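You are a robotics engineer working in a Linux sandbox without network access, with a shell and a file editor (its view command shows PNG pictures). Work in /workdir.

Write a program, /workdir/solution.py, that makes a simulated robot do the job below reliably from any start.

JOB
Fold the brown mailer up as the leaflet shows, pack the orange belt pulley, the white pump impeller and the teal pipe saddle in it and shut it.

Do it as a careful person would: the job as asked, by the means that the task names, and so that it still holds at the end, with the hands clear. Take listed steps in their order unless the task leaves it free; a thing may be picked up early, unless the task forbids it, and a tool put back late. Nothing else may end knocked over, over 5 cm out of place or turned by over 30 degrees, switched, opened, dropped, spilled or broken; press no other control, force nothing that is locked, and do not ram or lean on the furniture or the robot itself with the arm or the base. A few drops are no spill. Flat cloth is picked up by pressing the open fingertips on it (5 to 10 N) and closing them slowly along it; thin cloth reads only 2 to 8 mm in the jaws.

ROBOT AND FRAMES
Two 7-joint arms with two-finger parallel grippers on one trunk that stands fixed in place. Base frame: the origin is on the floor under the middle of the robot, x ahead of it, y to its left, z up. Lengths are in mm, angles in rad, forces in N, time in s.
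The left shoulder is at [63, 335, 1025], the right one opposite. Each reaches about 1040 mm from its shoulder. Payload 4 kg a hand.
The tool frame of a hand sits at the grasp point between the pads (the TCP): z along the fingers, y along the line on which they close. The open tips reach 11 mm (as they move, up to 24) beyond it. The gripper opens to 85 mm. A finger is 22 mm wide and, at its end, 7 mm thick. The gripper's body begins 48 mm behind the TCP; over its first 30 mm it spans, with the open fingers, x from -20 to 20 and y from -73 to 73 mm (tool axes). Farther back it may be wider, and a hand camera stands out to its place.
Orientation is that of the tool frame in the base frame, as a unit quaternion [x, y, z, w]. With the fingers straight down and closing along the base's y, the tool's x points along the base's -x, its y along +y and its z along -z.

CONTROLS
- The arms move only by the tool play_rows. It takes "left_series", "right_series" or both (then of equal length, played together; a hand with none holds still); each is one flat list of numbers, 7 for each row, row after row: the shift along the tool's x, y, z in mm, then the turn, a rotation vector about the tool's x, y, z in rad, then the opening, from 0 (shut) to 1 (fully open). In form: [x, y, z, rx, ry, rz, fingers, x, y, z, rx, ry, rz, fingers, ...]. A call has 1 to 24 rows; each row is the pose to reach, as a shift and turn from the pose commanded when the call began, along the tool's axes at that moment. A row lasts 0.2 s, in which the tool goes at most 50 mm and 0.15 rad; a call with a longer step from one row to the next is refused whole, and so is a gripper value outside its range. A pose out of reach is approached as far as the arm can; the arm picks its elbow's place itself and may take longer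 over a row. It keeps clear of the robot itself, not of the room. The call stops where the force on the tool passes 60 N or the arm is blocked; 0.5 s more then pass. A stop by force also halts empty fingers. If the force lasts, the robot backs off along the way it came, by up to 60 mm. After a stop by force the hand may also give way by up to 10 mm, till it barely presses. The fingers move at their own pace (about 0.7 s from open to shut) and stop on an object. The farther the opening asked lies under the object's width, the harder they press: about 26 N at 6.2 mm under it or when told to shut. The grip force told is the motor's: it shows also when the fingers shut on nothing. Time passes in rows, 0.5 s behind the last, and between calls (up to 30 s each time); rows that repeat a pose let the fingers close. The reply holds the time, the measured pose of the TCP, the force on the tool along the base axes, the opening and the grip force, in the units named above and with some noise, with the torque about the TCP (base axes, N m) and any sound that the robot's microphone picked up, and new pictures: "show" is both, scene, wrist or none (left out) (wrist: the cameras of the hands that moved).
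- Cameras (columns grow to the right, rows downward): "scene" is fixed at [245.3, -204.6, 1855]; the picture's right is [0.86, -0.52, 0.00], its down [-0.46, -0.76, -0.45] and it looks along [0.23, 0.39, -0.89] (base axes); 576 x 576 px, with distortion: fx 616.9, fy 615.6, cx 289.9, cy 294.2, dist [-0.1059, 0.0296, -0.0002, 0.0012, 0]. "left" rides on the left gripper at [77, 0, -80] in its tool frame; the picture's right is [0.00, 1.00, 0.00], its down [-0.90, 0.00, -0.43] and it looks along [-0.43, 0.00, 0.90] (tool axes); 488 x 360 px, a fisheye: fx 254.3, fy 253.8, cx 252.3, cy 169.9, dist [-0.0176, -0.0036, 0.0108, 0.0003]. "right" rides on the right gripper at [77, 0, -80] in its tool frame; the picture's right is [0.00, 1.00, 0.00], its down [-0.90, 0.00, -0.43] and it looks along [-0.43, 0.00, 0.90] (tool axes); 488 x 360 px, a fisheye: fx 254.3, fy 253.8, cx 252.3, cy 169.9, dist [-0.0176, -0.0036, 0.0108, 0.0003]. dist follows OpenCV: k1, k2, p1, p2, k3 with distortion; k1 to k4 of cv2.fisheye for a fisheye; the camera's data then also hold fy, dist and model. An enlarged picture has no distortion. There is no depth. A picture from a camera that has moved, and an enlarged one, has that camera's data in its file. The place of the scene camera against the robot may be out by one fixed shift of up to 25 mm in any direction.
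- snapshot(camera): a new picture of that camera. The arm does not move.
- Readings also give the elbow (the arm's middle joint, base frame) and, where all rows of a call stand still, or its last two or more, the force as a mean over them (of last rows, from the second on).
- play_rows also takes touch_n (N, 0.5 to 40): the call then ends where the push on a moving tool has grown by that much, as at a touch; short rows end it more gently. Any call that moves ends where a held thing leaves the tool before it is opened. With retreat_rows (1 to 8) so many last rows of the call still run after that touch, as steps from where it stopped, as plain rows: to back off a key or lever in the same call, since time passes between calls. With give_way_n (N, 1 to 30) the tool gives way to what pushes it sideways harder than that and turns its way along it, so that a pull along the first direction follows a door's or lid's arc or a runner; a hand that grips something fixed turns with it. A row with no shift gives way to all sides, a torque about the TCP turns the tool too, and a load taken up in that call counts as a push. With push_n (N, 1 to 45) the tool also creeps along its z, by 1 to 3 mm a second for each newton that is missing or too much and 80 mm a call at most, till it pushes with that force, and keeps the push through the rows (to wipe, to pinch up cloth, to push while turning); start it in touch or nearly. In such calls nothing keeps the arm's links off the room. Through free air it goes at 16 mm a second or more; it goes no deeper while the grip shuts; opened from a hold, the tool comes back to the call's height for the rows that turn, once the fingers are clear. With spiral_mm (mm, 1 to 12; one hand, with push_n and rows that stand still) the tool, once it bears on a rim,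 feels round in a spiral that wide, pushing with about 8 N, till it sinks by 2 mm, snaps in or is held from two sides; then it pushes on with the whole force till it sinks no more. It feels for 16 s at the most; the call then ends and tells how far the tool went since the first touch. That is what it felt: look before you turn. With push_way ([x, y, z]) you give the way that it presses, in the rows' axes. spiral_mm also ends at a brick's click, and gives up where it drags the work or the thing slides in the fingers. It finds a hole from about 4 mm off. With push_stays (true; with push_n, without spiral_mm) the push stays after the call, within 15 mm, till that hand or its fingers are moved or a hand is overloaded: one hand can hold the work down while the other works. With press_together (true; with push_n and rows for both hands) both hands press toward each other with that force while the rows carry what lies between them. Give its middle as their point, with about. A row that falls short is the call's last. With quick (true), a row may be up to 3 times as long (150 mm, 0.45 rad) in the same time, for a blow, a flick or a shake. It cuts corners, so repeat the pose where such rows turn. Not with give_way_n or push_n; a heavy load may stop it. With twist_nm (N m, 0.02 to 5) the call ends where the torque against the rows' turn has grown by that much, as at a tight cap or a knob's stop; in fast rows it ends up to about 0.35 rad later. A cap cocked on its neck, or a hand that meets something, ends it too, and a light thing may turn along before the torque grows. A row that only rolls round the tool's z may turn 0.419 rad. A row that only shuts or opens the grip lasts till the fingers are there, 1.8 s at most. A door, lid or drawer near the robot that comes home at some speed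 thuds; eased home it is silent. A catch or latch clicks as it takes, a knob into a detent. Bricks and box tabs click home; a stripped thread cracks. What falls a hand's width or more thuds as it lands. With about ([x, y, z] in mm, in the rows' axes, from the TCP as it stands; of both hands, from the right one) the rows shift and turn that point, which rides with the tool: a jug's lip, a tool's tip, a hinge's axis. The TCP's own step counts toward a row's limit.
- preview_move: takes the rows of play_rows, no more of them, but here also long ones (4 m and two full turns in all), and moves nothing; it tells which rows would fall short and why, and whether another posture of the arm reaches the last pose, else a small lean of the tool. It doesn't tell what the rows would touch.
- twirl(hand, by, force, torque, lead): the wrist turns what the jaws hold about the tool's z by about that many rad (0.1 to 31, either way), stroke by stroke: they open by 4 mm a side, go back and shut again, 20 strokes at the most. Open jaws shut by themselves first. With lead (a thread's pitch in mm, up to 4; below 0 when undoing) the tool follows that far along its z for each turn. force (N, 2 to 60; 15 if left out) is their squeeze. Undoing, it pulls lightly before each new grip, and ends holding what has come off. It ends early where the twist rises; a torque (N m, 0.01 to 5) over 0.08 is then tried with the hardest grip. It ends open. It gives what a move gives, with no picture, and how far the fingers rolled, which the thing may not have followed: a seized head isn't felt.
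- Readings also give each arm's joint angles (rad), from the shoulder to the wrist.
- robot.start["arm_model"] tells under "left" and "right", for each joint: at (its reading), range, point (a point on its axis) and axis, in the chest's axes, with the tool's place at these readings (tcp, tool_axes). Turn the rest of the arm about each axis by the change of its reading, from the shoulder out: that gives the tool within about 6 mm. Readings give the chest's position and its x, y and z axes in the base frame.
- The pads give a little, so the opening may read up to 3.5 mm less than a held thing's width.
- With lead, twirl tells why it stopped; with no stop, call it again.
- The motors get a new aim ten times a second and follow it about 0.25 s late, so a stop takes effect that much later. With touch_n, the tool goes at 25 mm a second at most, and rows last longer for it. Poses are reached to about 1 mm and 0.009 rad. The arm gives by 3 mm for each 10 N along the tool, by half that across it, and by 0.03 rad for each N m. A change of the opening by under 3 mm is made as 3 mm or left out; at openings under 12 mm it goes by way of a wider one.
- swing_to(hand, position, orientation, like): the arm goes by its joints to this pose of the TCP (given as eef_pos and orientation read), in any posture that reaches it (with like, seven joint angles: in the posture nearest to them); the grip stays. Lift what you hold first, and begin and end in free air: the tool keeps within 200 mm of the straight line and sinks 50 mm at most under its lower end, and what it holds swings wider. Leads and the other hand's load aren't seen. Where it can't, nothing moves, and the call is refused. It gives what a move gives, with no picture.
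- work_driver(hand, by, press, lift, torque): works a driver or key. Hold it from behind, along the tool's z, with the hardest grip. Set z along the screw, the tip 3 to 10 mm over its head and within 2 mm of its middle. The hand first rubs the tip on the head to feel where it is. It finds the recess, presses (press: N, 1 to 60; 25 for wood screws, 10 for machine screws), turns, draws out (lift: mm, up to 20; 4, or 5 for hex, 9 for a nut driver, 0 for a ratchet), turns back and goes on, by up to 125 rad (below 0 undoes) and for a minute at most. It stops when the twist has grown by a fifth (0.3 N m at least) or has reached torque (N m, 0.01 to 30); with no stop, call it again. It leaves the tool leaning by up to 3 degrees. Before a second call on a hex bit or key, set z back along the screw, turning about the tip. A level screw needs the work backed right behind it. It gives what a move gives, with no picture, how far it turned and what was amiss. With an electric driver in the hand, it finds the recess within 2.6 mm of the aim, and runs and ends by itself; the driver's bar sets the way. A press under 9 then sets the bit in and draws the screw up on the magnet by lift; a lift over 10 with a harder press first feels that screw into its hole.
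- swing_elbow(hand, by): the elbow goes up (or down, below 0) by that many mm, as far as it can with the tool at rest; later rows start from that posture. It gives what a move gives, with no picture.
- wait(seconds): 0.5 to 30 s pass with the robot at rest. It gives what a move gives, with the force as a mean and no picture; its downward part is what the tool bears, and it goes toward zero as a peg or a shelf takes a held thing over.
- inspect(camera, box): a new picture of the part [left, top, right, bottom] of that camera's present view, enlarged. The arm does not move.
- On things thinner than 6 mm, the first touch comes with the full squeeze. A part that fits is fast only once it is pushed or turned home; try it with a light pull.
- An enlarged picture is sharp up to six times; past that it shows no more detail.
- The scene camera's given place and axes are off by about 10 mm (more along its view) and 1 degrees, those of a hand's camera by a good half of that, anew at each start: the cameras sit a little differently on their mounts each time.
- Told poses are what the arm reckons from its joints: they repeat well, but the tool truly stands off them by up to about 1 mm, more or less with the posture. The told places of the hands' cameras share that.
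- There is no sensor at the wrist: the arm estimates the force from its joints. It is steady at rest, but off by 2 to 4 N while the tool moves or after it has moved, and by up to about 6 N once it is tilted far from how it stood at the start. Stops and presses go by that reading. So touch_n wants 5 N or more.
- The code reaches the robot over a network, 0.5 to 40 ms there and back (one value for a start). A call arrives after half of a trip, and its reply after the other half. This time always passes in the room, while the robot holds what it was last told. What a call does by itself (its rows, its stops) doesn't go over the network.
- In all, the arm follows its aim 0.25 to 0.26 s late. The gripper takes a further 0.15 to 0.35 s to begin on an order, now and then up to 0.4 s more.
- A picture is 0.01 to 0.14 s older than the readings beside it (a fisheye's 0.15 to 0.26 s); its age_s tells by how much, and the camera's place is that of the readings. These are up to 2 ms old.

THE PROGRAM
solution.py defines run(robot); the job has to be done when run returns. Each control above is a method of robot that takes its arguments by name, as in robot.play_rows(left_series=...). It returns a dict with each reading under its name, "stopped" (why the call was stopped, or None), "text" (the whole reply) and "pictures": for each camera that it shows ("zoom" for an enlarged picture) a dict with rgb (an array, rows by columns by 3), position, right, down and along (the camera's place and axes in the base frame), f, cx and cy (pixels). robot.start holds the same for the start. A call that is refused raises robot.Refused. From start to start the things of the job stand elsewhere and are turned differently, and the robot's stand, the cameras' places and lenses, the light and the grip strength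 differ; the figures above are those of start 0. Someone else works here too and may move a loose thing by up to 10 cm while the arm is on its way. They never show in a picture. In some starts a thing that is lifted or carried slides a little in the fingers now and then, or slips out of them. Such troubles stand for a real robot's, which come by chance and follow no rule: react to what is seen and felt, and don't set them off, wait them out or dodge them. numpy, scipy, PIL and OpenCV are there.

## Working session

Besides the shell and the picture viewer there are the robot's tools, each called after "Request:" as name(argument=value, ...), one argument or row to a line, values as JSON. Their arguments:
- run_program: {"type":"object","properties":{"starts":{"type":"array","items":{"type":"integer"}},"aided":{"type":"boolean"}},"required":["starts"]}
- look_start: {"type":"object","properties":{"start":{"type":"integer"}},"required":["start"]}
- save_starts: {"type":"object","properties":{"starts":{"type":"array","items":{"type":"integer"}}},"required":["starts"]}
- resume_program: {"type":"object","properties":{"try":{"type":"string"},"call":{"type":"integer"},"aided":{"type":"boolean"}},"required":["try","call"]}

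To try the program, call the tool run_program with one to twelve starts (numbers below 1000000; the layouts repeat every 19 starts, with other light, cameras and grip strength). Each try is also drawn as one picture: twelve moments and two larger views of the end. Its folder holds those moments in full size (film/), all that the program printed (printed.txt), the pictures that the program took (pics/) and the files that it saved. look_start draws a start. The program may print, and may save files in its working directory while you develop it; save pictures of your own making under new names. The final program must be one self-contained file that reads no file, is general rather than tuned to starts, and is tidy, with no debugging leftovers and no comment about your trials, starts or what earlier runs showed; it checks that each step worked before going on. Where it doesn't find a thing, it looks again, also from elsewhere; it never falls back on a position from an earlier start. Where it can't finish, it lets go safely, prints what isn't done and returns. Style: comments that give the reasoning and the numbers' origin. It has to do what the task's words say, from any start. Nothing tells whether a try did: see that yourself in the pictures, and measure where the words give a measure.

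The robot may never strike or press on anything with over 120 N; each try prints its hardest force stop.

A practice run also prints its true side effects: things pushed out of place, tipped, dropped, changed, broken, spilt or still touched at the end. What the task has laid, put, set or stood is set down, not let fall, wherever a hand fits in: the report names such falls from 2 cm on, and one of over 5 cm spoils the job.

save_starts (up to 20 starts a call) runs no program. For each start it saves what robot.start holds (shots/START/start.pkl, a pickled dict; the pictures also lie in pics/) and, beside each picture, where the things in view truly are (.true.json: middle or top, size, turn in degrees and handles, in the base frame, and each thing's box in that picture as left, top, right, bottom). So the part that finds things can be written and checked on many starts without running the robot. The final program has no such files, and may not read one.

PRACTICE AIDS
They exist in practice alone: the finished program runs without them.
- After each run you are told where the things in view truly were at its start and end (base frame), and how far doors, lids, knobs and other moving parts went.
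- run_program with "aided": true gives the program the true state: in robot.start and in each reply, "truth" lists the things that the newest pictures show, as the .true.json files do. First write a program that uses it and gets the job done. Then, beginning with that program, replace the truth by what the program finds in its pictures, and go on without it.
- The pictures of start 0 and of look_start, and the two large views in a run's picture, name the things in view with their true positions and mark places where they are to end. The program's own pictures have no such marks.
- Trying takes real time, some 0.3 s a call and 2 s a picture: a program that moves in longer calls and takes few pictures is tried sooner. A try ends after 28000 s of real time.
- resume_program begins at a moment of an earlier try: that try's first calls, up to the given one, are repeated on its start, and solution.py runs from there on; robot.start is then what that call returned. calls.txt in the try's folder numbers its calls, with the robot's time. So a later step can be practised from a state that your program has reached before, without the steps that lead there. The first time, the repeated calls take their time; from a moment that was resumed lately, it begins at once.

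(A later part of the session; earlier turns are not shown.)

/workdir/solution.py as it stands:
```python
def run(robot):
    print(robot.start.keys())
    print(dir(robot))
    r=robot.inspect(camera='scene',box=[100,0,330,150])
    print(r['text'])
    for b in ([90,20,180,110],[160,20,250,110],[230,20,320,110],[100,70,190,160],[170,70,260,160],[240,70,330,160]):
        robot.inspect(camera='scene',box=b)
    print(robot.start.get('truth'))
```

Request:
run_program(
  starts=[4],
  aided=true,
)

```text
start 4: the program ran to its end; ended at 0 s after 7 calls; force stops 0; side effects: none; picture: runs/002_start4/film.png
truly, at the start (base frame, mm): brown mailer middle [456.0, 70.0, 741.0], turned -50.0 degrees; orange belt pulley middle [583.0, -349.0, 752.0], turned -7.0 degrees; brown mailer inside top [459.0, 73.0, 743.0], turned -50.0 degrees; white pump impeller middle [592.0, -279.0, 752.0], turned -7.0 degrees; teal pipe saddle middle [601.0, -211.0, 752.0], turned -7.0 degrees; brown mailer back wall middle [521.0, 125.0, 741.0], turned to -0.0 degrees (shut 90.0, open 0.0); brown mailer lid middle [586.0, 179.0, 741.0], turned to -0.0 degrees (shut 90.0, open 0.0); brown mailer left back ear middle [451.0, 207.0, 741.0], turned to 0.0 degrees (shut 90.0, open 0.0); brown mailer right back ear middle [589.0, 42.0, 741.0], turned to 0.0 degrees (shut 90.0, open 0.0); brown mailer left lid wing middle [519.0, 257.0, 741.0], turned to 0.0 degrees (shut 90.0, open 0.0); brown mailer right lid wing middle [651.0, 101.0, 741.0], turned to 0.0 degrees (shut 90.0, open 0.0); brown mailer left outer wall middle [377.0, 164.0, 741.0], turned to -0.0 degrees (shut 90.0, open 0.0); brown mailer tuck flap middle [647.0, 231.0, 741.0], turned to -0.0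 degrees (shut 90.0, open 0.0); brown mailer right outer wall middle [535.0, -23.0, 741.0], turned to -0.0 degrees (shut 90.0, open 0.0); brown mailer front wall middle [391.0, 15.0, 741.0], turned to 0.0 degrees (shut 90.0, open 0.0); grey order tray middle [592.0, -279.0, 744.0], turned -7.0 degrees
truly, at the end (base frame, mm): brown mailer middle [456.0, 70.0, 741.0], turned -50.0 degrees; orange belt pulley middle [583.0, -349.0, 752.0], turned -7.0 degrees; brown mailer inside top [459.0, 73.0, 743.0], turned -50.0 degrees; white pump impeller middle [592.0, -279.0, 752.0], turned -7.0 degrees; teal pipe saddle middle [601.0, -211.0, 752.0], turned -7.0 degrees; brown mailer back wall middle [521.0, 125.0, 741.0], turned to -0.0 degrees (shut 90.0, open 0.0); brown mailer lid middle [586.0, 179.0, 741.0], turned to -0.0 degrees (shut 90.0, open 0.0); brown mailer left back ear middle [451.0, 207.0, 741.0], turned to 0.0 degrees (shut 90.0, open 0.0); brown mailer right back ear middle [589.0, 42.0, 741.0], turned to 0.0 degrees (shut 90.0, open 0.0); brown mailer left lid wing middle [519.0, 257.0, 741.0], turned to 0.0 degrees (shut 90.0, open 0.0); brown mailer right lid wing middle [651.0, 101.0, 741.0], turned to 0.0 degrees (shut 90.0, open 0.0); brown mailer left outer wall middle [377.0, 164.0, 741.0], turned to -0.0 degrees (shut 90.0, open 0.0); brown mailer tuck flap middle [647.0, 231.0, 741.0], turned to -0.0 degrees (shut 90.0, open 0.0); brown mailer right outer wall middle [535.0, -23.0, 741.0], turned to -0.0 degrees (shut 90.0, open 0.0); brown mailer front wall middle [391.0, 15.0, 741.0], turned to 0.0 degrees (shut 90.0, open 0.0); grey order tray middle [592.0, -279.0, 744.0], turned -7.0 degrees
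truly, parts that move: brown mailer back wall turns from 90 (shut) to 0 (open) degrees: -0 at the start, -0 to -0 on the way, -0 at the end; brown mailer lid turns from 90 (shut) to 0 (open) degrees: -0 at the start, -0 to -0 on the way, -0 at the end; brown mailer left back ear turns from 90 (shut) to 0 (open) degrees: 0 at the start, 0 to 0 on the way, 0 at the end; brown mailer right back ear turns from 90 (shut) to 0 (open) degrees: 0 at the start, 0 to 0 on the way, 0 at the end; brown mailer left lid wing turns from 90 (shut) to 0 (open) degrees: 0 at the start, 0 to 0 on the way, 0 at the end; brown mailer right lid wing turns from 90 (shut) to 0 (open) degrees: 0 at the start, 0 to 0 on the way, 0 at the end; brown mailer left outer wall turns from 90 (shut) to 0 (open) degrees: -0 at the start, -0 to -0 on the way, -0 at the end; brown mailer tuck flap turns from 90 (shut) to 0 (open) degrees: -0 at the start, -0 to -0 on the way, -0 at the end
50.0}, {'name': 'white pump impeller', 'centre': [592.0, -279.0, 752.0], 'size': [48.0, 48.0, 16.0], 'yaw': -7.0, 'tilt': 0, 'foot_top_z': [744.0, 760.0]}, {'name': 'teal pipe saddle', 'centre': [601.0, -211.0, 752.0], 'size': [52.0, 23.0, 16.0], 'yaw': -7.0, 'tilt': 0, 'foot_top_z': [744.0, 760.0]}, {'name': 'brown mailer back wall', 'centre': [521.0, 125.0, 741.0], 'moves': 'turns', 'axis': [0.64, -0.76, 0.0], 'pivot': [495.0, 103.0, 741.0], 'now': -0.0, 'shut_open': [90.0, 0.0]}, {'name': 'brown mailer lid', 'centre': [586.0, 179.0, 741.0], 'moves': 'turns', 'axis': [0.64, -0.76, 0.0], 'pivot': [547.0, 147.0, 741.0], 'now': -0.0, 'shut_open': [90.0, 0.0]}, {'name': 'brown mailer left back ear', 'centre': [451.0, 207.0, 741.0], 'handles': [[437.0, 217.0, 741.0]], 'moves': 'turns', 'axis': [0.76, 0.64, 0.0], 'pivot': [467.0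, 191.0, 741.0], 'now': 0.0, 'shut_open': [90.0, 0.0]}, {'name': 'brown mailer right back ear', 'centre': [589.0, 42.0, 741.0], 'handles': [[597.0, 27.0, 741.0]], 'moves': 'turns', 'axis': [-0.76, -0.64, 0.0], 'pivot': [577.0, 61.0, 741.0], 'now': 0.0, 'shut_open': [90.0, 0.0]}, {'name': 'brown mailer left lid wing', 'centre': [519.0, 257.0, 741.0], 'handles': [[510.0, 283.0, 741.0]], 'moves': 'turns', 'axis': [0.76, 0.64, 0.0], 'pivot': [535.0, 237.0, 741.0], 'now': 0.0, 'shut_open': [90.0, 0.0]}, {'name': 'brown mailer right lid wing', 'centre': [651.0, 101.0, 741.0], 'handles': [[675.0, 87.0, 741.0]], 'moves': 'turns', 'axis': [-0.76, -0.64, 0.0], 'pivot': [634.0, 119.0, 741.0], 'now': 0.0, 'shut_open': [90.0, 0.0]}, {'name': 'brown mailer left outer wall', 'centre': [377.0, 164.0, 741.0], 'moves': 'turns', 'axis': [0.76, 0.64, 0.0], 'pivot': [399.0, 138.0, 741.0], 'now': -0.0, 'shut_open': [90.0, 0.0]}, {'name': 'brown mailer tuck flap', 'centre': [647.0, 231.0, 741.0], 'handles': [[664.0, 246.0, 741.0]], 'moves': 'turns', 'axis': [0.64, -0.76, 0.0], 'pivot': [623.0, 211.0, 741.0], 'now': -0.0, 'shut_open': [90.0, 0.0]}, {'name': 'brown mailer right outer wall', 'centre': [535.0, -23.0, 741.0], 'moves': 'turns', 'axis': [-0.76, -0.64, 0.0], 'pivot': [513.0, 3.0, 741.0], 'now': -0.0, 'shut_open': [90.0, 0.0]}, {'name': 'brown mailer front wall', 'centre': [391.0, 15.0, 741.0], 'moves': 'turns', 'axis': [-0.64, 0.76, 0.0], 'pivot': [416.0, 37.0, 741.0], 'now': 0.0, 'shut_open': [90.0, 0.0]}, {'name': 'grey order tray', 'centre': [592.0, -279.0, 744.0], 'size': [90.0, 220.0, 8.0], 'yaw': -7.0, 'tilt': 0, 'foot_top_z': [740.0, 748.0]}]
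```

```bash
cd /workdir; ls -R runs | head -60; head -c 1500 runs/002_start4/printed.txt; cat runs/002_start4/calls.txt; cat runs/002_start4/pics/001*.json
```

```text
runs:
002_start4

runs/002_start4:
calls.txt
film
film.png
pics
printed.txt
solution.py

runs/002_start4/film:
00_0s.png
01_0s.png
02_0s.png
03_0s.png
04_0s.png
05_0s.png
06_0s.png
07_0s.png
08_0s.png
09_0s.png
10_0s.png
11_0s.png

runs/002_start4/pics:
000_left.json
000_left.png
000_right.json
000_right.png
000_scene.json
000_scene.png
001_zoom.json
001_zoom.png
002_zoom.json
002_zoom.png
003_zoom.json
003_zoom.png
004_zoom.json
004_zoom.png
005_zoom.json
005_zoom.png
006_zoom.json
006_zoom.png
007_zoom.json
007_zoom.png
dict_keys(['stopped', 'text', 'clock', 'left_eef_pos', 'left_orientation', 'left_force', 'left_moment', 'left_grip_width', 'left_gripper_force', 'left_joint angles', 'left_elbow', 'right_eef_pos', 'right_orientation', 'right_force', 'right_moment', 'right_grip_width', 'right_gripper_force', 'right_joint angles', 'right_elbow', 'chest position', 'chest axes', 'truth', 'pictures', 'arm_model'])
['Refused', '__class__', '__delattr__', '__dict__', '__dir__', '__doc__', '__eq__', '__firstlineno__', '__format__', '__ge__', '__getattr__', '__getattribute__', '__getstate__', '__gt__', '__hash__', '__init__', '__init_subclass__', '__le__', '__lt__', '__module__', '__ne__', '__new__', '__reduce__', '__reduce_ex__', '__repr__', '__setattr__', '__sizeof__', '__static_attributes__', '__str__', '__subclasshook__', '__weakref__', '_answer', '_n', 'start']
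2.40 times; it has an f, cx and cy of its own
[{'name': 'brown mailer', 'centre': [456.0, 70.0, 741.0], 'size': [176.0, 103.0, 3.0], 'yaw': -50.0, 'tilt': 0, 'foot_top_z': [740.0, 743.0]}, {'name': 'orange belt pulley', 'centre': [583.0, -349.0, 752.0], 'size': [46.0, 46.0, 16.0], 'yaw': -7.0, 'tilt': 0, 'foot_top_z': [744.0, 760.0]}, {'name': 'brown mailer inside', 'top': [459.0, 73.0, 743.0], 'size': [132.0, 76.0], 'yaw': -50.0}, {'name': 'white pump impeller', 'centre': [592.0, -279.0, 752.0], 'size': [48.0, 48.0, 16.0], 'yaw': -7.0, 'tilt': 0, 'foot_top_z': [744.0, 760.0]}, {'name': 'teal pipe saddle', 'centre': [601.0, -211.0, 752.0],1 0.1 s inspect
2 0.1 s inspect
3 0.2 s inspect
4 0.2 s inspect
5 0.2 s inspect
6 0.3 s inspect
7 0.3 s inspect
{"position": [350.5, -78.7, 1765.5], "right": [0.0469, -0.9989, 0.0], "down": [-0.9769, -0.0459, -0.2089], "along": [0.2087, 0.0098, -0.9779], "f": 1261.2, "cx": 477.2, "cy": 755.9, "age_s": 0.084}
```

View /workdir/runs/002_start4/pics/001_zoom.png

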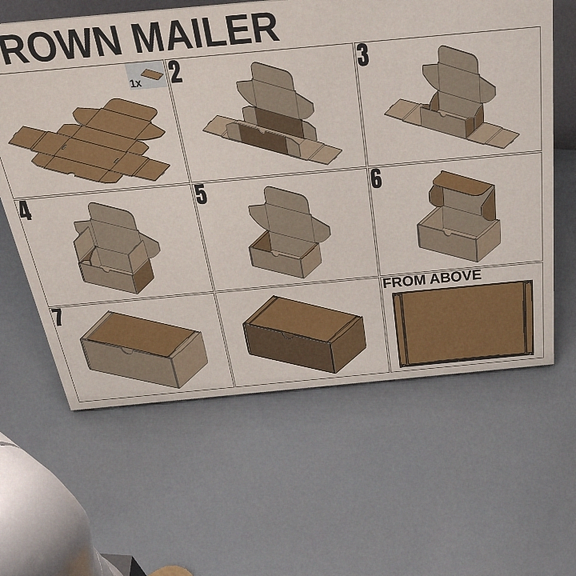

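```bash
cd /workdir; python3 -c "
import cv2,numpy as np
ims=[cv2.imread(f'runs/002_start4/pics/00{i}_zoom.png') for i in range(2,8)]
print([i.shape for i in ims])
ims=[cv2.resize(i,(540,540)) for i in ims]
cv2.imwrite('pics/leaf.png',np.vstack([np.hstack(ims[:3]),np.hstack(ims[3:])]))"
```

```text
[(576, 576, 3), (576, 576, 3), (576, 576, 3), (576, 576, 3), (576, 576, 3), (576, 576, 3)]
```

View /workdir/pics/leaf.png

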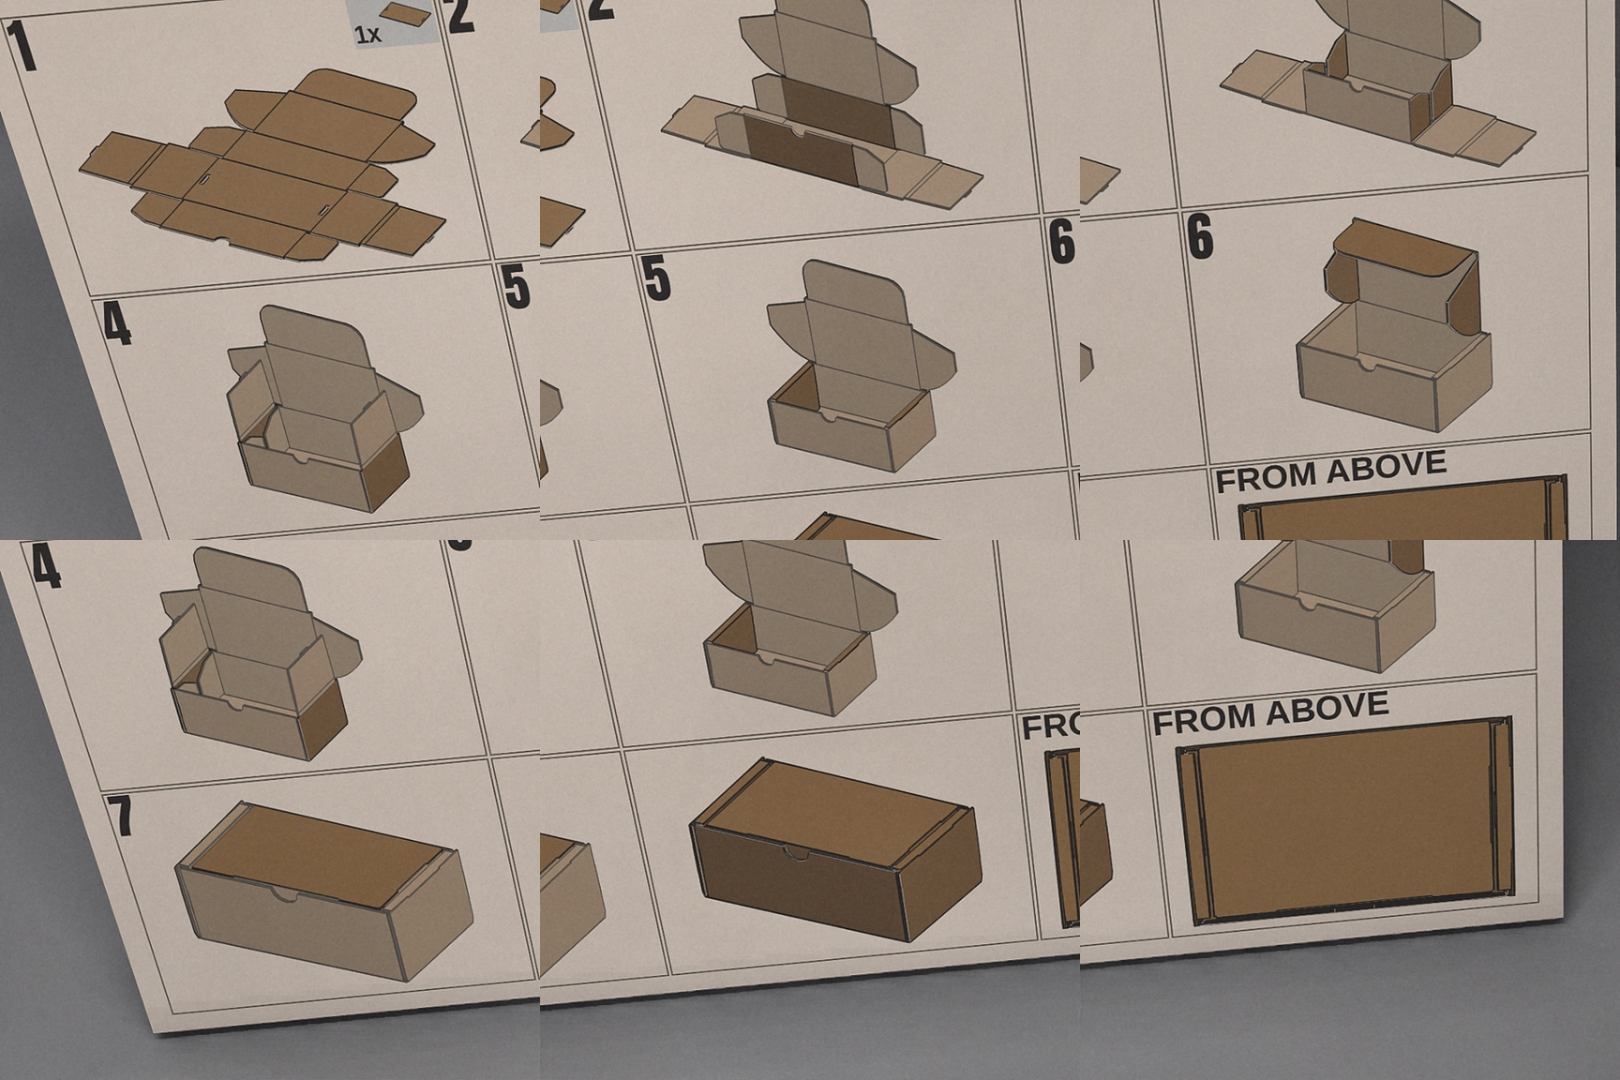

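View /workdir/runs/002_start4/film.png

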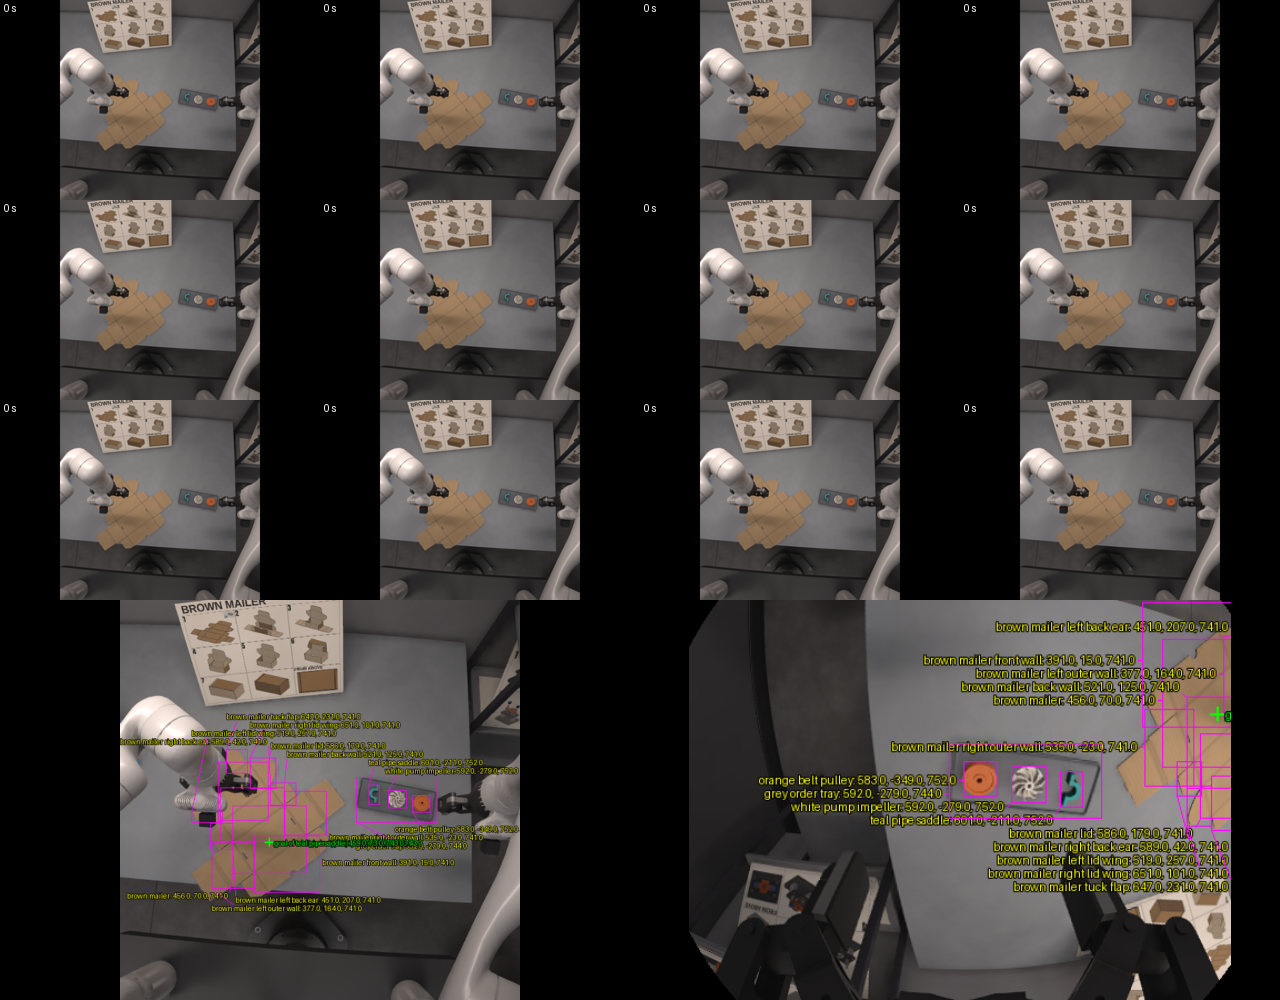

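```bash
cd /workdir; pip list 2>/dev/null | head -40; mkdir -p dev; cat > dev/lib0.py <<'EOF'
import numpy as np, cv2, time, pickle
from scipy.spatial.transform import Rotation as Rot
np.set_printoptions(precision=1, suppress=True, linewidth=200)
D = np.pi/180
def unit(v):
    v=np.asarray(v,float); return v/np.linalg.norm(v)
def frame(z, x):
    z=unit(z); x=np.asarray(x,float); x=unit(x-z*(x@z)); return np.column_stack([x,np.cross(z,x),z])
def rz(a): return Rot.from_rotvec([0,0,a]).as_matrix()
def rx(a): return Rot.from_rotvec([a,0,0]).as_matrix()
def ry(a): return Rot.from_rotvec([0,a,0]).as_matrix()
def rvec(R): return Rot.from_matrix(R).as_rotvec()
def rmat(v): return Rot.from_rotvec(v).as_matrix()
def tipz(w):
    # four-bar link 57.5 long
    return 11+np.sqrt(57.5**2-(37-(85-w)/2)**2)-44.0
class Bot:
    def __init__(s, robot):
        s.r=robot; s.last=robot.start; s.n=0
        s.cmd={}; s.grip={}
        for h in ('left','right'):
            s.cmd[h]=s.pose(h); s.grip[h]=float(np.clip(s.last[h+'_grip_width']/85,0,1))
        s.T={}
        s.note(robot.start)
    def note(s,r):
        if 'left_eef_pos' in r: s.last=r
        for t in r.get('truth') or []: s.T[t['name'].replace('brown mailer ','')]=t
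        return r
    def pose(s,h):
        return np.array(s.last[h+'_eef_pos'],float), Rot.from_quat(s.last[h+'_orientation']).as_matrix()
    def sync(s,h): s.cmd[h]=s.pose(h)
    def call(s,name,**k):
        s.n+=1
        return s.note(getattr(s.r,name)(**k))
    def move(s, left=None, right=None, step=40, turn=0.13, **kw):
        ways={h:w for h,w in (('left',left),('right',right)) if w is not None}
        n=max(len(w) for w in ways.values())
        rows={h:[] for h in ways}
        cur={h:(s.cmd[h][0],s.cmd[h][1],s.grip[h]) for h in ways}
        for i in range(n):
            tgt={}
            m=1
            for h,w in ways.items():
                t=w[min(i,len(w)-1)]
                p=cur[h][0] if t[0] is None else np.asarray(t[0],float)
                R=cur[h][1] if t[1] is None else t[1]
                g=t[2] if len(t)>2 and t[2] is not None else cur[h][2]
                tgt[h]=(p,R,g)
                m=max(m,int(np.ceil(np.linalg.norm(p-cur[h][0])/step-1e-9)),int(np.ceil(np.linalg.norm(rvec(cur[h][1].T@R))/turn-1e-9)))
            for h in ways:
                p0,R0,g0=cur[h];p,R,g=tgt[h]; v=rvec(R0.T@R)
                for k in range(1,m+1):
                    rows[h].append((p0+(p-p0)*k/m,R0@rmat(v*k/m),g))
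                cur[h]=tgt[h]
        N=len(next(iter(rows.values())))
        for a in range(0,N,24):
            k=dict(kw)
            for h in ways:
                p0,R0=s.cmd[h]; ser=[]
                for p,R,g in rows[h][a:a+24]:
                    ser+=list(R0.T@(p-p0))+list(rvec(R0.T@R))+[g]
                k[h+'_series']=[float(x) for x in ser]
            r=s.call('play_rows',**k)
            for h in ways:
                p,R,g=rows[h][a:a+24][-1]; s.cmd[h]=(p,R); s.grip[h]=g
            if r['stopped']:
                print('  stopped:',r['stopped'])
                for h in ways: s.sync(h)
                return r
        for h in ways:
            e=np.linalg.norm(s.pose(h)[0]-s.cmd[h][0])
            if e>4 and 'push_n' not in kw: print('  short',h,s.pose(h)[0]-s.cmd[h][0], r['text'][:200].replace('\n',' | '))
        return r
    def snap(s,c): return s.call('snapshot',camera=c)
    def boxframe(s):
        m=s.T['brown mailer']; return np.array([m['centre'][0],m['centre'][1],740.]), rz(m['yaw']*D)
    def angles(s,r):
        return ' '.join('%s=%.0f'%(''.join(w[0] for w in t['name'].split()[2:]),t['now']) for t in sorted(r.get('truth') or [],key=lambda t:t['name']) if 'now' in t)
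DOWN=frame([0,0,-1],[-1,0,0])
EOF
cat > dev/e1.py <<'EOF'
def run(robot):
    b=Bot(robot)
    O,B=b.boxframe()
    W=lambda *p:O+B@np.array(p,float)
    # camera straight down
    Rc=B@frame([0,0,-1],[0,-1,0])@ry(25.4*D)
    pics=[]
    for tgt,h in (((0,80,0),420),((-110,0,0),230),((110,0,0),230),((0,200,0),230)):
        cam=W(*tgt)+[0,0,h]+B@[0,0.25*h,0]
        t0=time.time()
        r=b.move(left=[(cam-Rc@[77,0,-80],Rc,1)],show='wrist')
        print(r['text'])
        pics.append((r['pictures']['left'],r['truth']))
        if h<300:
            for box in ([40,0,250,180],[240,0,450,180],[40,100,250,280],[240,100,450,280]):
                r=b.call('inspect',camera='left',box=box)
                pics.append((r['pictures']['zoom'],r['truth']))
    pickle.dump(pics,open('pics.pkl','wb'))
    # look at the right hand
    b.move(left=[([450,250,1000],DOWN,1)],right=[([480,-120,1000],DOWN,0)])
    Rl=frame([0,-1,0],[0,0,1])@ry(25.4*D)
    r=b.move(left=[(np.array([480,200,1080])-Rl@[77,0,-80],Rl,1)],show='both')
    print(r['text'])
    g=[]
    for yaw,gr in ((0,0),(-90,0),(-90,0.5),(-90,1)):
        r=b.move(right=[(None,rz(yaw*D)@DOWN,gr)]*5)
        print(r['text'])
        z=b.call('inspect',camera='left',box=[130,20,370,260])
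        g.append((z['pictures']['zoom'],b.pose('right'),r['right_grip_width']))
    pickle.dump(g,open('grip.pkl','wb'))
EOF
cat dev/lib0.py dev/e1.py > solution.py
```

```text
(no output)
```

Request:
run_program(
  starts=[15],
  aided=true,
)

```text
start 15: the program ran to its end; ended at 27 s after 26 calls; force stops 0; side effects: none; picture: runs/003_start15/film.png
truly, at the start (base frame, mm): brown mailer middle [479.0, 160.0, 741.0], turned -87.0 degrees; orange belt pulley middle [561.0, -141.0, 752.0], turned -89.0 degrees; brown mailer inside top [483.0, 160.0, 743.0], turned -87.0 degrees; white pump impeller middle [631.0, -139.0, 752.0], turned -89.0 degrees; teal pipe saddle middle [701.0, -137.0, 752.0], turned -89.0 degrees; brown mailer left outer wall middle [472.0, 282.0, 741.0], turned to -0.0 degrees (shut 90.0, open 0.0); brown mailer left back ear middle [556.0, 272.0, 741.0], turned to 0.0 degrees (shut 90.0, open 0.0); brown mailer back wall middle [564.0, 165.0, 741.0], turned to -0.0 degrees (shut 90.0, open 0.0); brown mailer left wall top middle [469.0, 320.0, 741.0], turned to -0.0 degrees (shut 90.0, open 0.0); brown mailer left front ear middle [389.0, 262.0, 741.0], turned to -0.0 degrees (shut 90.0, open 0.0); brown mailer front wall middle [394.0, 155.0, 741.0], turned to 0.0 degrees (shut 90.0, open 0.0); grey order tray middle [631.0, -139.0, 744.0], turned -89.0 degrees; brown mailer left inner wall middle [467.0, 356.0, 741.0], turned to -0.0 degrees (shut 90.0, open 0.0); brown mailer right inner wall middle [491.0, -36.0, 741.0], turned to -0.0 degrees (shut 90.0, open 0.0); brown mailer left lid wing middle [642.0, 272.0, 741.0], turned to 0.0 degrees (shut 90.0, open 0.0); brown mailer lid middle [648.0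, 170.0, 741.0], turned to -0.0 degrees (shut 90.0, open 0.0)
truly, at the end (base frame, mm): brown mailer middle [479.0, 160.0, 741.0], turned -87.0 degrees; orange belt pulley middle [561.0, -141.0, 752.0], turned -89.0 degrees; brown mailer inside top [483.0, 160.0, 743.0], turned -87.0 degrees; white pump impeller middle [631.0, -139.0, 752.0], turned -89.0 degrees; teal pipe saddle middle [701.0, -137.0, 752.0], turned -89.0 degrees; brown mailer front wall middle [394.0, 155.0, 741.0], turned to 0.0 degrees (shut 90.0, open 0.0); brown mailer right front ear middle [401.0, 48.0, 741.0], turned to -0.0 degrees (shut 90.0, open 0.0); brown mailer right inner wall middle [491.0, -36.0, 741.0], turned to -0.0 degrees (shut 90.0, open 0.0); brown mailer right outer wall middle [486.0, 38.0, 741.0], turned to -0.0 degrees (shut 90.0, open 0.0); brown mailer right wall top middle [488.0, 0.0, 741.0], turned to -0.0 degrees (shut 90.0, open 0.0); grey order tray middle [631.0, -139.0, 744.0], turned -89.0 degrees; brown mailer right back ear middle [569.0, 57.0, 741.0], turned to 0.0 degrees (shut 90.0, open 0.0); brown mailer back wall middle [564.0, 165.0, 741.0], turned to -0.0 degrees (shut 90.0, open 0.0); brown mailer left outer wall middle [472.0, 282.0, 741.0], turned to -0.0 degrees (shut 90.0, open 0.0); brown mailer left wall top middle [469.0, 320.0, 741.0], turned to -0.0 degrees (shut 90.0, open 0.0); brown mailer left back ear middle [556.0, 272.0, 741.0], turned to 0.0 degrees (shut 90.0, open 0.0)
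truly, parts that move: brown mailer left outer wall turns from 90 (shut) to 0 (open) degrees: -0 at the start, -0 to -0 on the way, -0 at the end; brown mailer left back ear turns from 90 (shut) to 0 (open) degrees: 0 at the start, 0 to 0 on the way, 0 at the end; brown mailer back wall turns from 90 (shut) to 0 (open) degrees: -0 at the start, -0 to -0 on the way, -0 at the end; brown mailer left wall top turns from 90 (shut) to 0 (open) degrees: -0 at the start, -0 to -0 on the way, -0 at the end; brown mailer left front ear turns from 90 (shut) to 0 (open) degrees: -0 at the start, -0 to -0 on the way, -0 at the end; brown mailer front wall turns from 90 (shut) to 0 (open) degrees: 0 at the start, 0 to 0 on the way, 0 at the end; brown mailer left inner wall turns from 90 (shut) to 0 (open) degrees: -0 at the start, -0 to -0 on the way, -0 at the end; brown mailer right inner wall turns from 90 (shut) to 0 (open) degrees: -0 at the start, -0 to -0 on the way, -0 at the end
38, 0.622, 0.567]
left_force: [2.0, -1.5, -0.6]
left_mean force: [1.95, -1.52, -0.57]
left_moment: [0.2, 0.0, -0.55]
left_grip_width: 85.1
left_gripper_force: 0.1
left_joint angles: [-0.944, 1.817, -1.117, 2.054, -0.552, 0.826, 2.73]
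left_elbow: [293.2, 666.9, 927.9]
right_eef_pos: [480.1, -119.8, 1000.3]
right_orientation: [0.707, 0.708, -0.001, -0.003]
right_force: [-3.6, -0.2, 1.1]
right_mean force: [-3.5, -0.19, 1.2]
right_moment: [0.23, -0.45, -0.01]
right_grip_width: 0.0
right_gripper_force: 16.0
right_joint angles: [0.243, 0.447, -0.33, 1.459, 0.143, 1.262, 0.986]
right_elbow: [236.1, -291.9, 1405.0]
right joints allow a turn about the tool's z of: [5.061, -2.967]
chest position: [0.0, -0.1, 1024.8]
chest axes: [[1.0, 0.0, 0.0], [0.0, 1.0, 0.0], [0.0, 0.0, 1.0]]
clock: 24.9
left_eef_pos: [366.7, 101.6, 979.8]
left_orientation: [0.316, -0.438, 0.622, 0.567]
left_force: [2.0, -1.5, -0.5]
left_mean force: [1.96, -1.51, -0.56]
left_moment: [0.22, 0.0, -0.55]
left_grip_width: 85.1
left_gripper_force: 0.0
left_joint angles: [-0.944, 1.817, -1.117, 2.054, -0.552, 0.826, 2.73]
left_elbow: [293.2, 666.9, 927.9]
right_eef_pos: [480.1, -119.8, 1000.3]
right_orientation: [0.707, 0.708, -0.001, -0.003]
right_force: [-3.7, -0.2, 1.0]
right_mean force: [-3.69, -0.17, 1.05]
right_moment: [0.22, -0.46, 0.0]
right_grip_width: 41.9
right_gripper_force: 0.0
right_joint angles: [0.243, 0.447, -0.33, 1.459, 0.143, 1.262, 0.986]
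right_elbow: [236.1, -291.9, 1405.0]
right joints allow a turn about the tool's z of: [5.061, -2.967]
chest position: [0.0, -0.1, 1024.8]
chest axes: [[1.0, 0.0, 0.0], [0.0, 1.0, 0.0], [0.0, 0.0, 1.0]]
clock: 27.2
left_eef_pos: [366.7, 101.6, 979.8]
left_orientation: [0.316, -0.438, 0.622, 0.567]
left_force: [2.0, -1.5, -0.6]
left_mean force: [1.97, -1.52, -0.56]
left_moment: [0.19, 0.0, -0.55]
left_grip_width: 85.1
left_gripper_force: 0.1
left_joint angles: [-0.944, 1.817, -1.117, 2.054, -0.552, 0.826, 2.73]
left_elbow: [293.2, 666.9, 927.9]
right_eef_pos: [480.1, -119.9, 1000.3]
right_orientation: [0.707, 0.708, -0.001, -0.003]
right_force: [-3.7, -0.1, 1.0]
right_mean force: [-3.69, -0.14, 1.03]
right_moment: [0.22, -0.47, -0.01]
right_grip_width: 85.1
right_gripper_force: 0.0
right_joint angles: [0.243, 0.447, -0.33, 1.459, 0.143, 1.262, 0.986]
right_elbow: [236.1, -291.9, 1405.0]
right joints allow a turn about the tool's z of: [5.061, -2.967]
chest position: [0.0, -0.1, 1024.8]
chest axes: [[1.0, 0.0, 0.0], [0.0, 1.0, 0.0], [0.0, 0.0, 1.0]]
```

```bash
cd /workdir; ls runs runs/*15; 
```

```text
runs:
002_start4
003_start15

runs/003_start15:
calls.txt
film
film.png
grip.pkl
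pics
pics.pkl
printed.txt
solution.py
```

```bash
cd /workdir; cat > dev/cam.py <<'EOF'
import numpy as np, cv2
def project(pic, P):
    P=np.asarray(P,float)-pic['position']
    x,y,z=P@pic['right'],P@pic['down'],P@pic['along']
    m=pic.get('model'); fx=pic['f']; fy=pic.get('fy',fx)
    if m=='fisheye':
        r=np.hypot(x,y)+1e-9; t=np.arctan2(r,z); k=pic['dist']; t2=t*t
        s=t*(1+t2*(k[0]+t2*(k[1]+t2*(k[2]+t2*k[3]))))/r
        a,b=x*s,y*s
    else:
        a,b=x/z,y/z
        if m=='radial':
            k=pic['dist']; r2=a*a+b*b; s=1+r2*(k[0]+r2*(k[1]+r2*k[4]))
            a,b=a*s+2*k[2]*a*b+k[3]*(r2+2*a*a), b*s+k[2]*(r2+2*b*b)+2*k[3]*a*b
    return np.stack([a*fx+pic['cx'],b*fy+pic['cy']],-1)
def ortho(pic,O,ex,ey,xr,yr,s):
    xs=np.arange(xr[0],xr[1],1/s); ys=np.arange(yr[1],yr[0],-1/s)
    X,Y=np.meshgrid(xs,ys)
    uv=project(pic,O+X[...,None]*ex+Y[...,None]*ey).astype(np.float32)
    return cv2.remap(pic['rgb'],uv[...,0],uv[...,1],cv2.INTER_CUBIC)
def grid(im,xr,yr,s,st=10,lab=20):
    im=im.copy(); ov=im.copy()
    for x in range(int(np.ceil(xr[0]/st)*st),int(xr[1]),st):
        c=int((x-xr[0])*s); cv2.line(ov,(c,0),(c,im.shape[0]),(0,255,255),1)
    for y in range(int(np.ceil(yr[0]/st)*st),int(yr[1]),st):
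        c=int((yr[1]-y)*s); cv2.line(ov,(0,c),(im.shape[1],c),(0,255,255),1)
    im=cv2.addWeighted(im,0.8,ov,0.2,0)
    for x in range(int(np.ceil(xr[0]/lab)*lab),int(xr[1]),lab):
        cv2.putText(im,str(x),(int((x-xr[0])*s),12),0,0.4,(255,255,0),1)
    for y in range(int(np.ceil(yr[0]/lab)*lab),int(yr[1]),lab):
        cv2.putText(im,str(y),(0,int((yr[1]-y)*s)),0,0.4,(255,255,0),1)
    return im
EOF
cat > dev/t1.py <<'EOF'
import sys; sys.path.insert(0,'dev')
from lib0 import *; from cam import *
pics=pickle.load(open('runs/003_start15/pics.pkl','rb'))
O=np.array([479,160,743.]);B=rz(-87*D)
xr=(-250,250);yr=(-135,300);s=3
im=ortho(pics[0][0],O,B[:,0],B[:,1],xr,yr,s)
# overlay zooms
for p,_ in pics:
    if 'model' in p: continue
    o=ortho(p,O,B[:,0],B[:,1],xr,yr,s); m=cv2.erode((o.sum(2)>0).astype(np.uint8),np.ones((9,9)))>0
    im[m]=o[m]
cv2.imwrite('pics/ortho.png',grid(im,xr,yr,s)[:,:,::-1])
g=pickle.load(open('runs/003_start15/grip.pkl','rb'))
ims=[]
for p,(t,R),w in g:
    ex=np.array([1.,0,0]);ey=np.array([0,0,1.])
    xr=(-100,110);yr=(-40,220)
    o=ortho(p,t,ex,ey,xr,yr,2.2); o=(255*(o/255.)**0.55).astype(np.uint8)
    ims.append(grid(o,xr,yr,2.2))
cv2.imwrite('pics/grip.png',np.hstack(ims)[:,:,::-1])
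EOF
python3 dev/t1.py
```

```text
(no output)
```

View /workdir/pics/ortho.png

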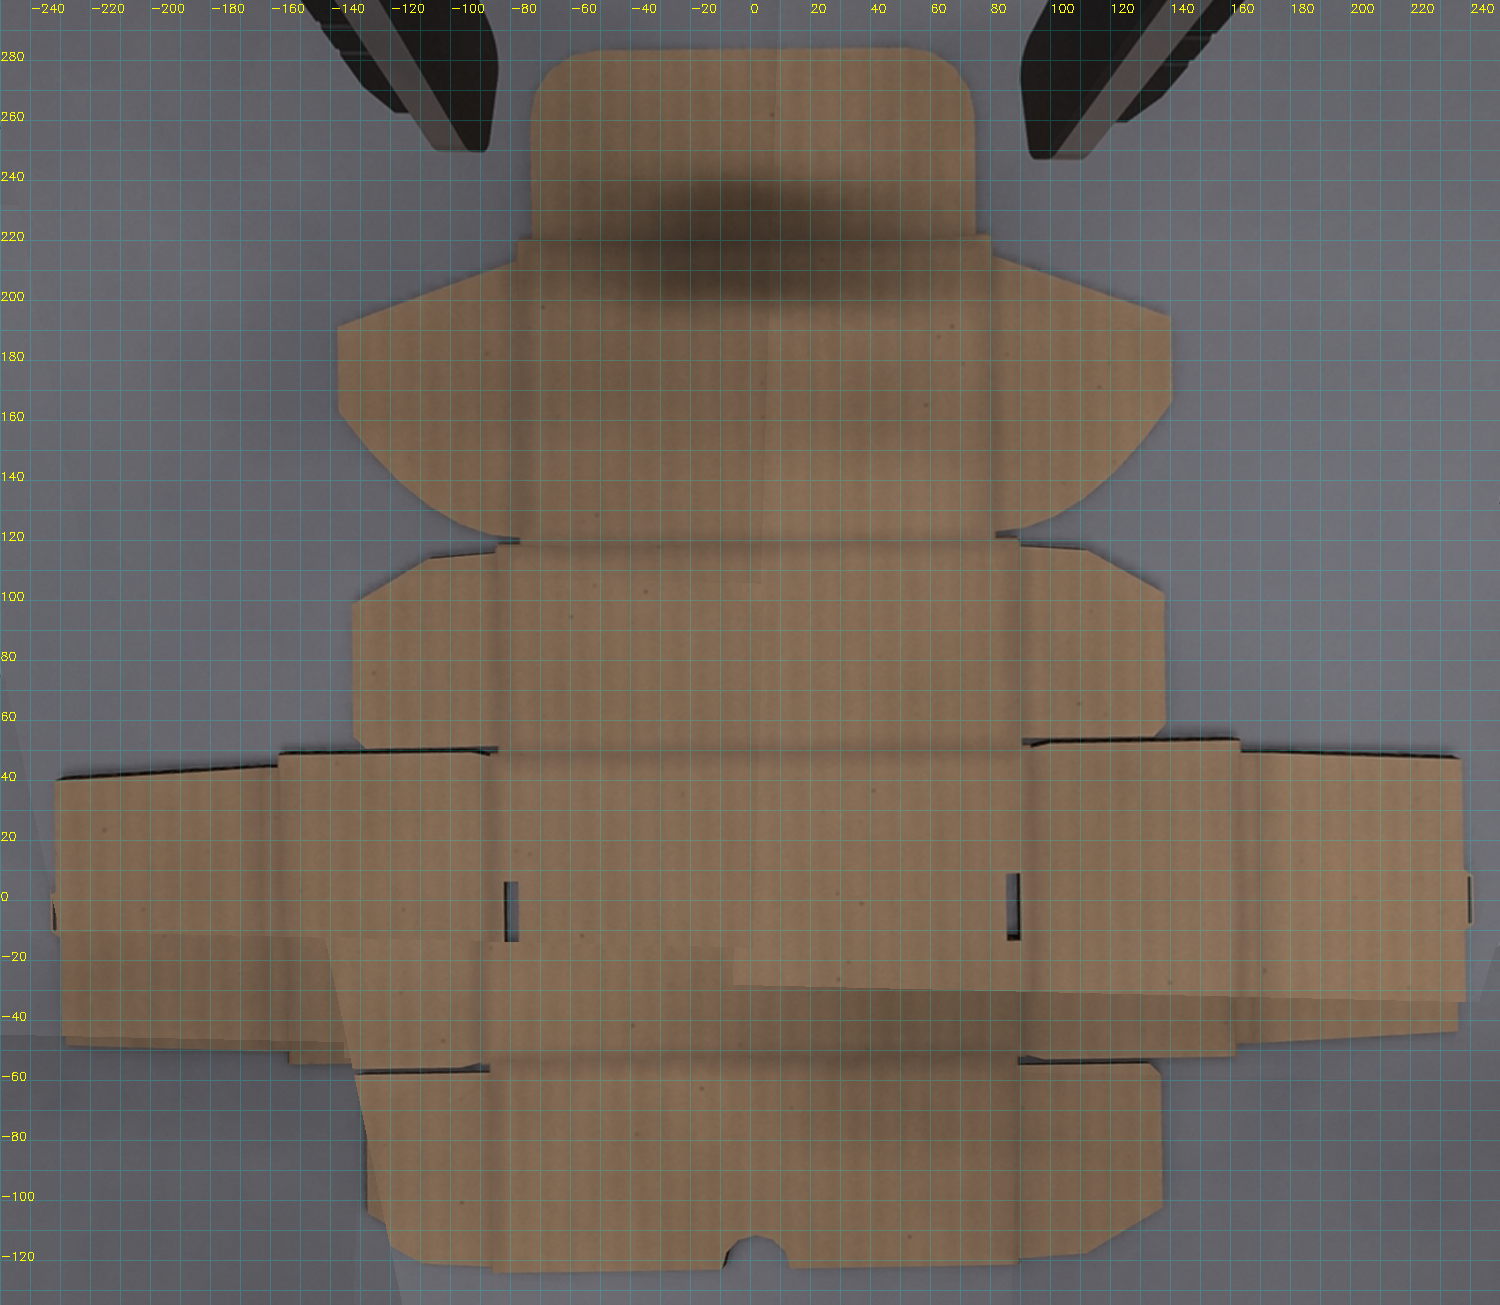

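View /workdir/pics/grip.png

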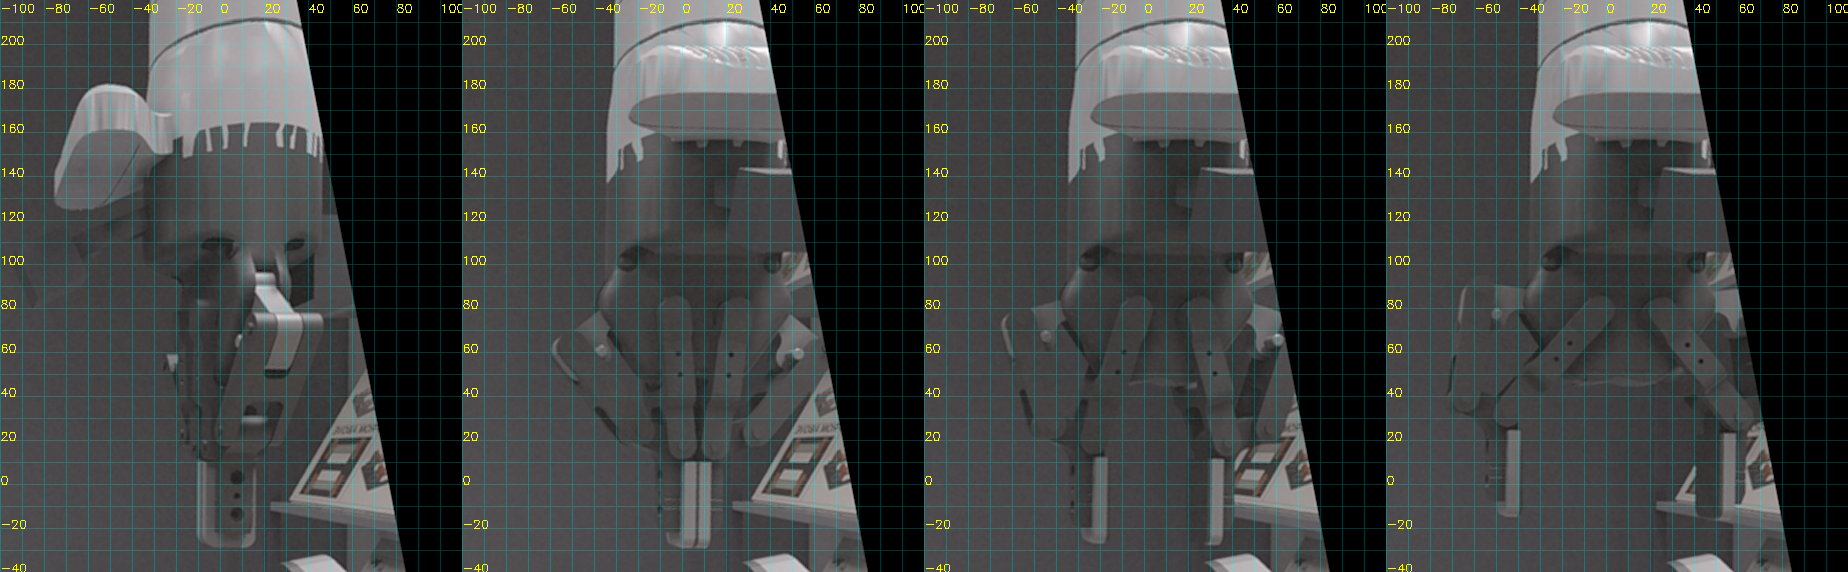

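```bash
cd /workdir; cat >> dev/lib0.py <<'EOF'
LOG=open('log.txt','w') if __name__!='lib0' else None
def log(*a): print(*a,file=LOG,flush=True)
def tipp(tip,R,g=0): return (np.asarray(tip,float)-R[:,2]*tipz(85*g),R,g)
EOF
cat > dev/e2.py <<'EOF'
def run(robot):
    b=Bot(robot)
    O,B=b.boxframe()
    W=lambda *p:O+B@np.array(p,float)
    def st(tag,r):
        log(tag,b.angles(r),'| box',b.T['brown mailer']['centre'],b.T['brown mailer']['yaw'],'L',B.T@(b.pose('left')[0]-O),B.T@r['left_force'],'R',B.T@(b.pose('right')[0]-O),B.T@r['right_force'],r['stopped'])
    RL=B@frame([0.5,-0.1,-1],[-1,0,0])
    RR=B@frame([0,0,-1],[0,-1,0])
    r=b.move(left=[tipp(W(-60,30,100),RL),tipp(W(-60,30,20),RL)],right=[tipp(W(60,-140,150),RR),tipp(W(60,-140,12),RR)],show='both'); st('a',r)
    r=b.move(left=[tipp(W(-60,30,-5),RL)],touch_n=15,step=3); st('press',r); log(r['text'])
    r=b.move(right=[tipp(W(60,-140,-5),RR)],touch_n=6,step=2); st('table',r)
    r=b.call('wait',seconds=0.5); st('w',r)
    z0=(b.pose('right')[0]-O)[2]-tipz(0)
    r=b.move(right=[tipp(W(60,-140,z0+1.5),RR)]); st('up',r)
    for v in (-134,-133,-132,-131,-130,-129.5):
        r=b.move(right=[tipp(W(60,v,z0+1.5),RR)]*2); st('in',r)
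    for a in (3,6,10,15,20):
        r=b.move(right=[tipp(W(60,-51.5-11-67*np.cos(a*D),z0+1.5+67*np.sin(a*D)),RR)]*2,step=2); st('lift%d'%a,r)
    b.snap('right');r=b.snap('scene');st('s',r)
EOF
cat dev/lib0.py dev/e2.py > solution.py
```

```text
(no output)
```

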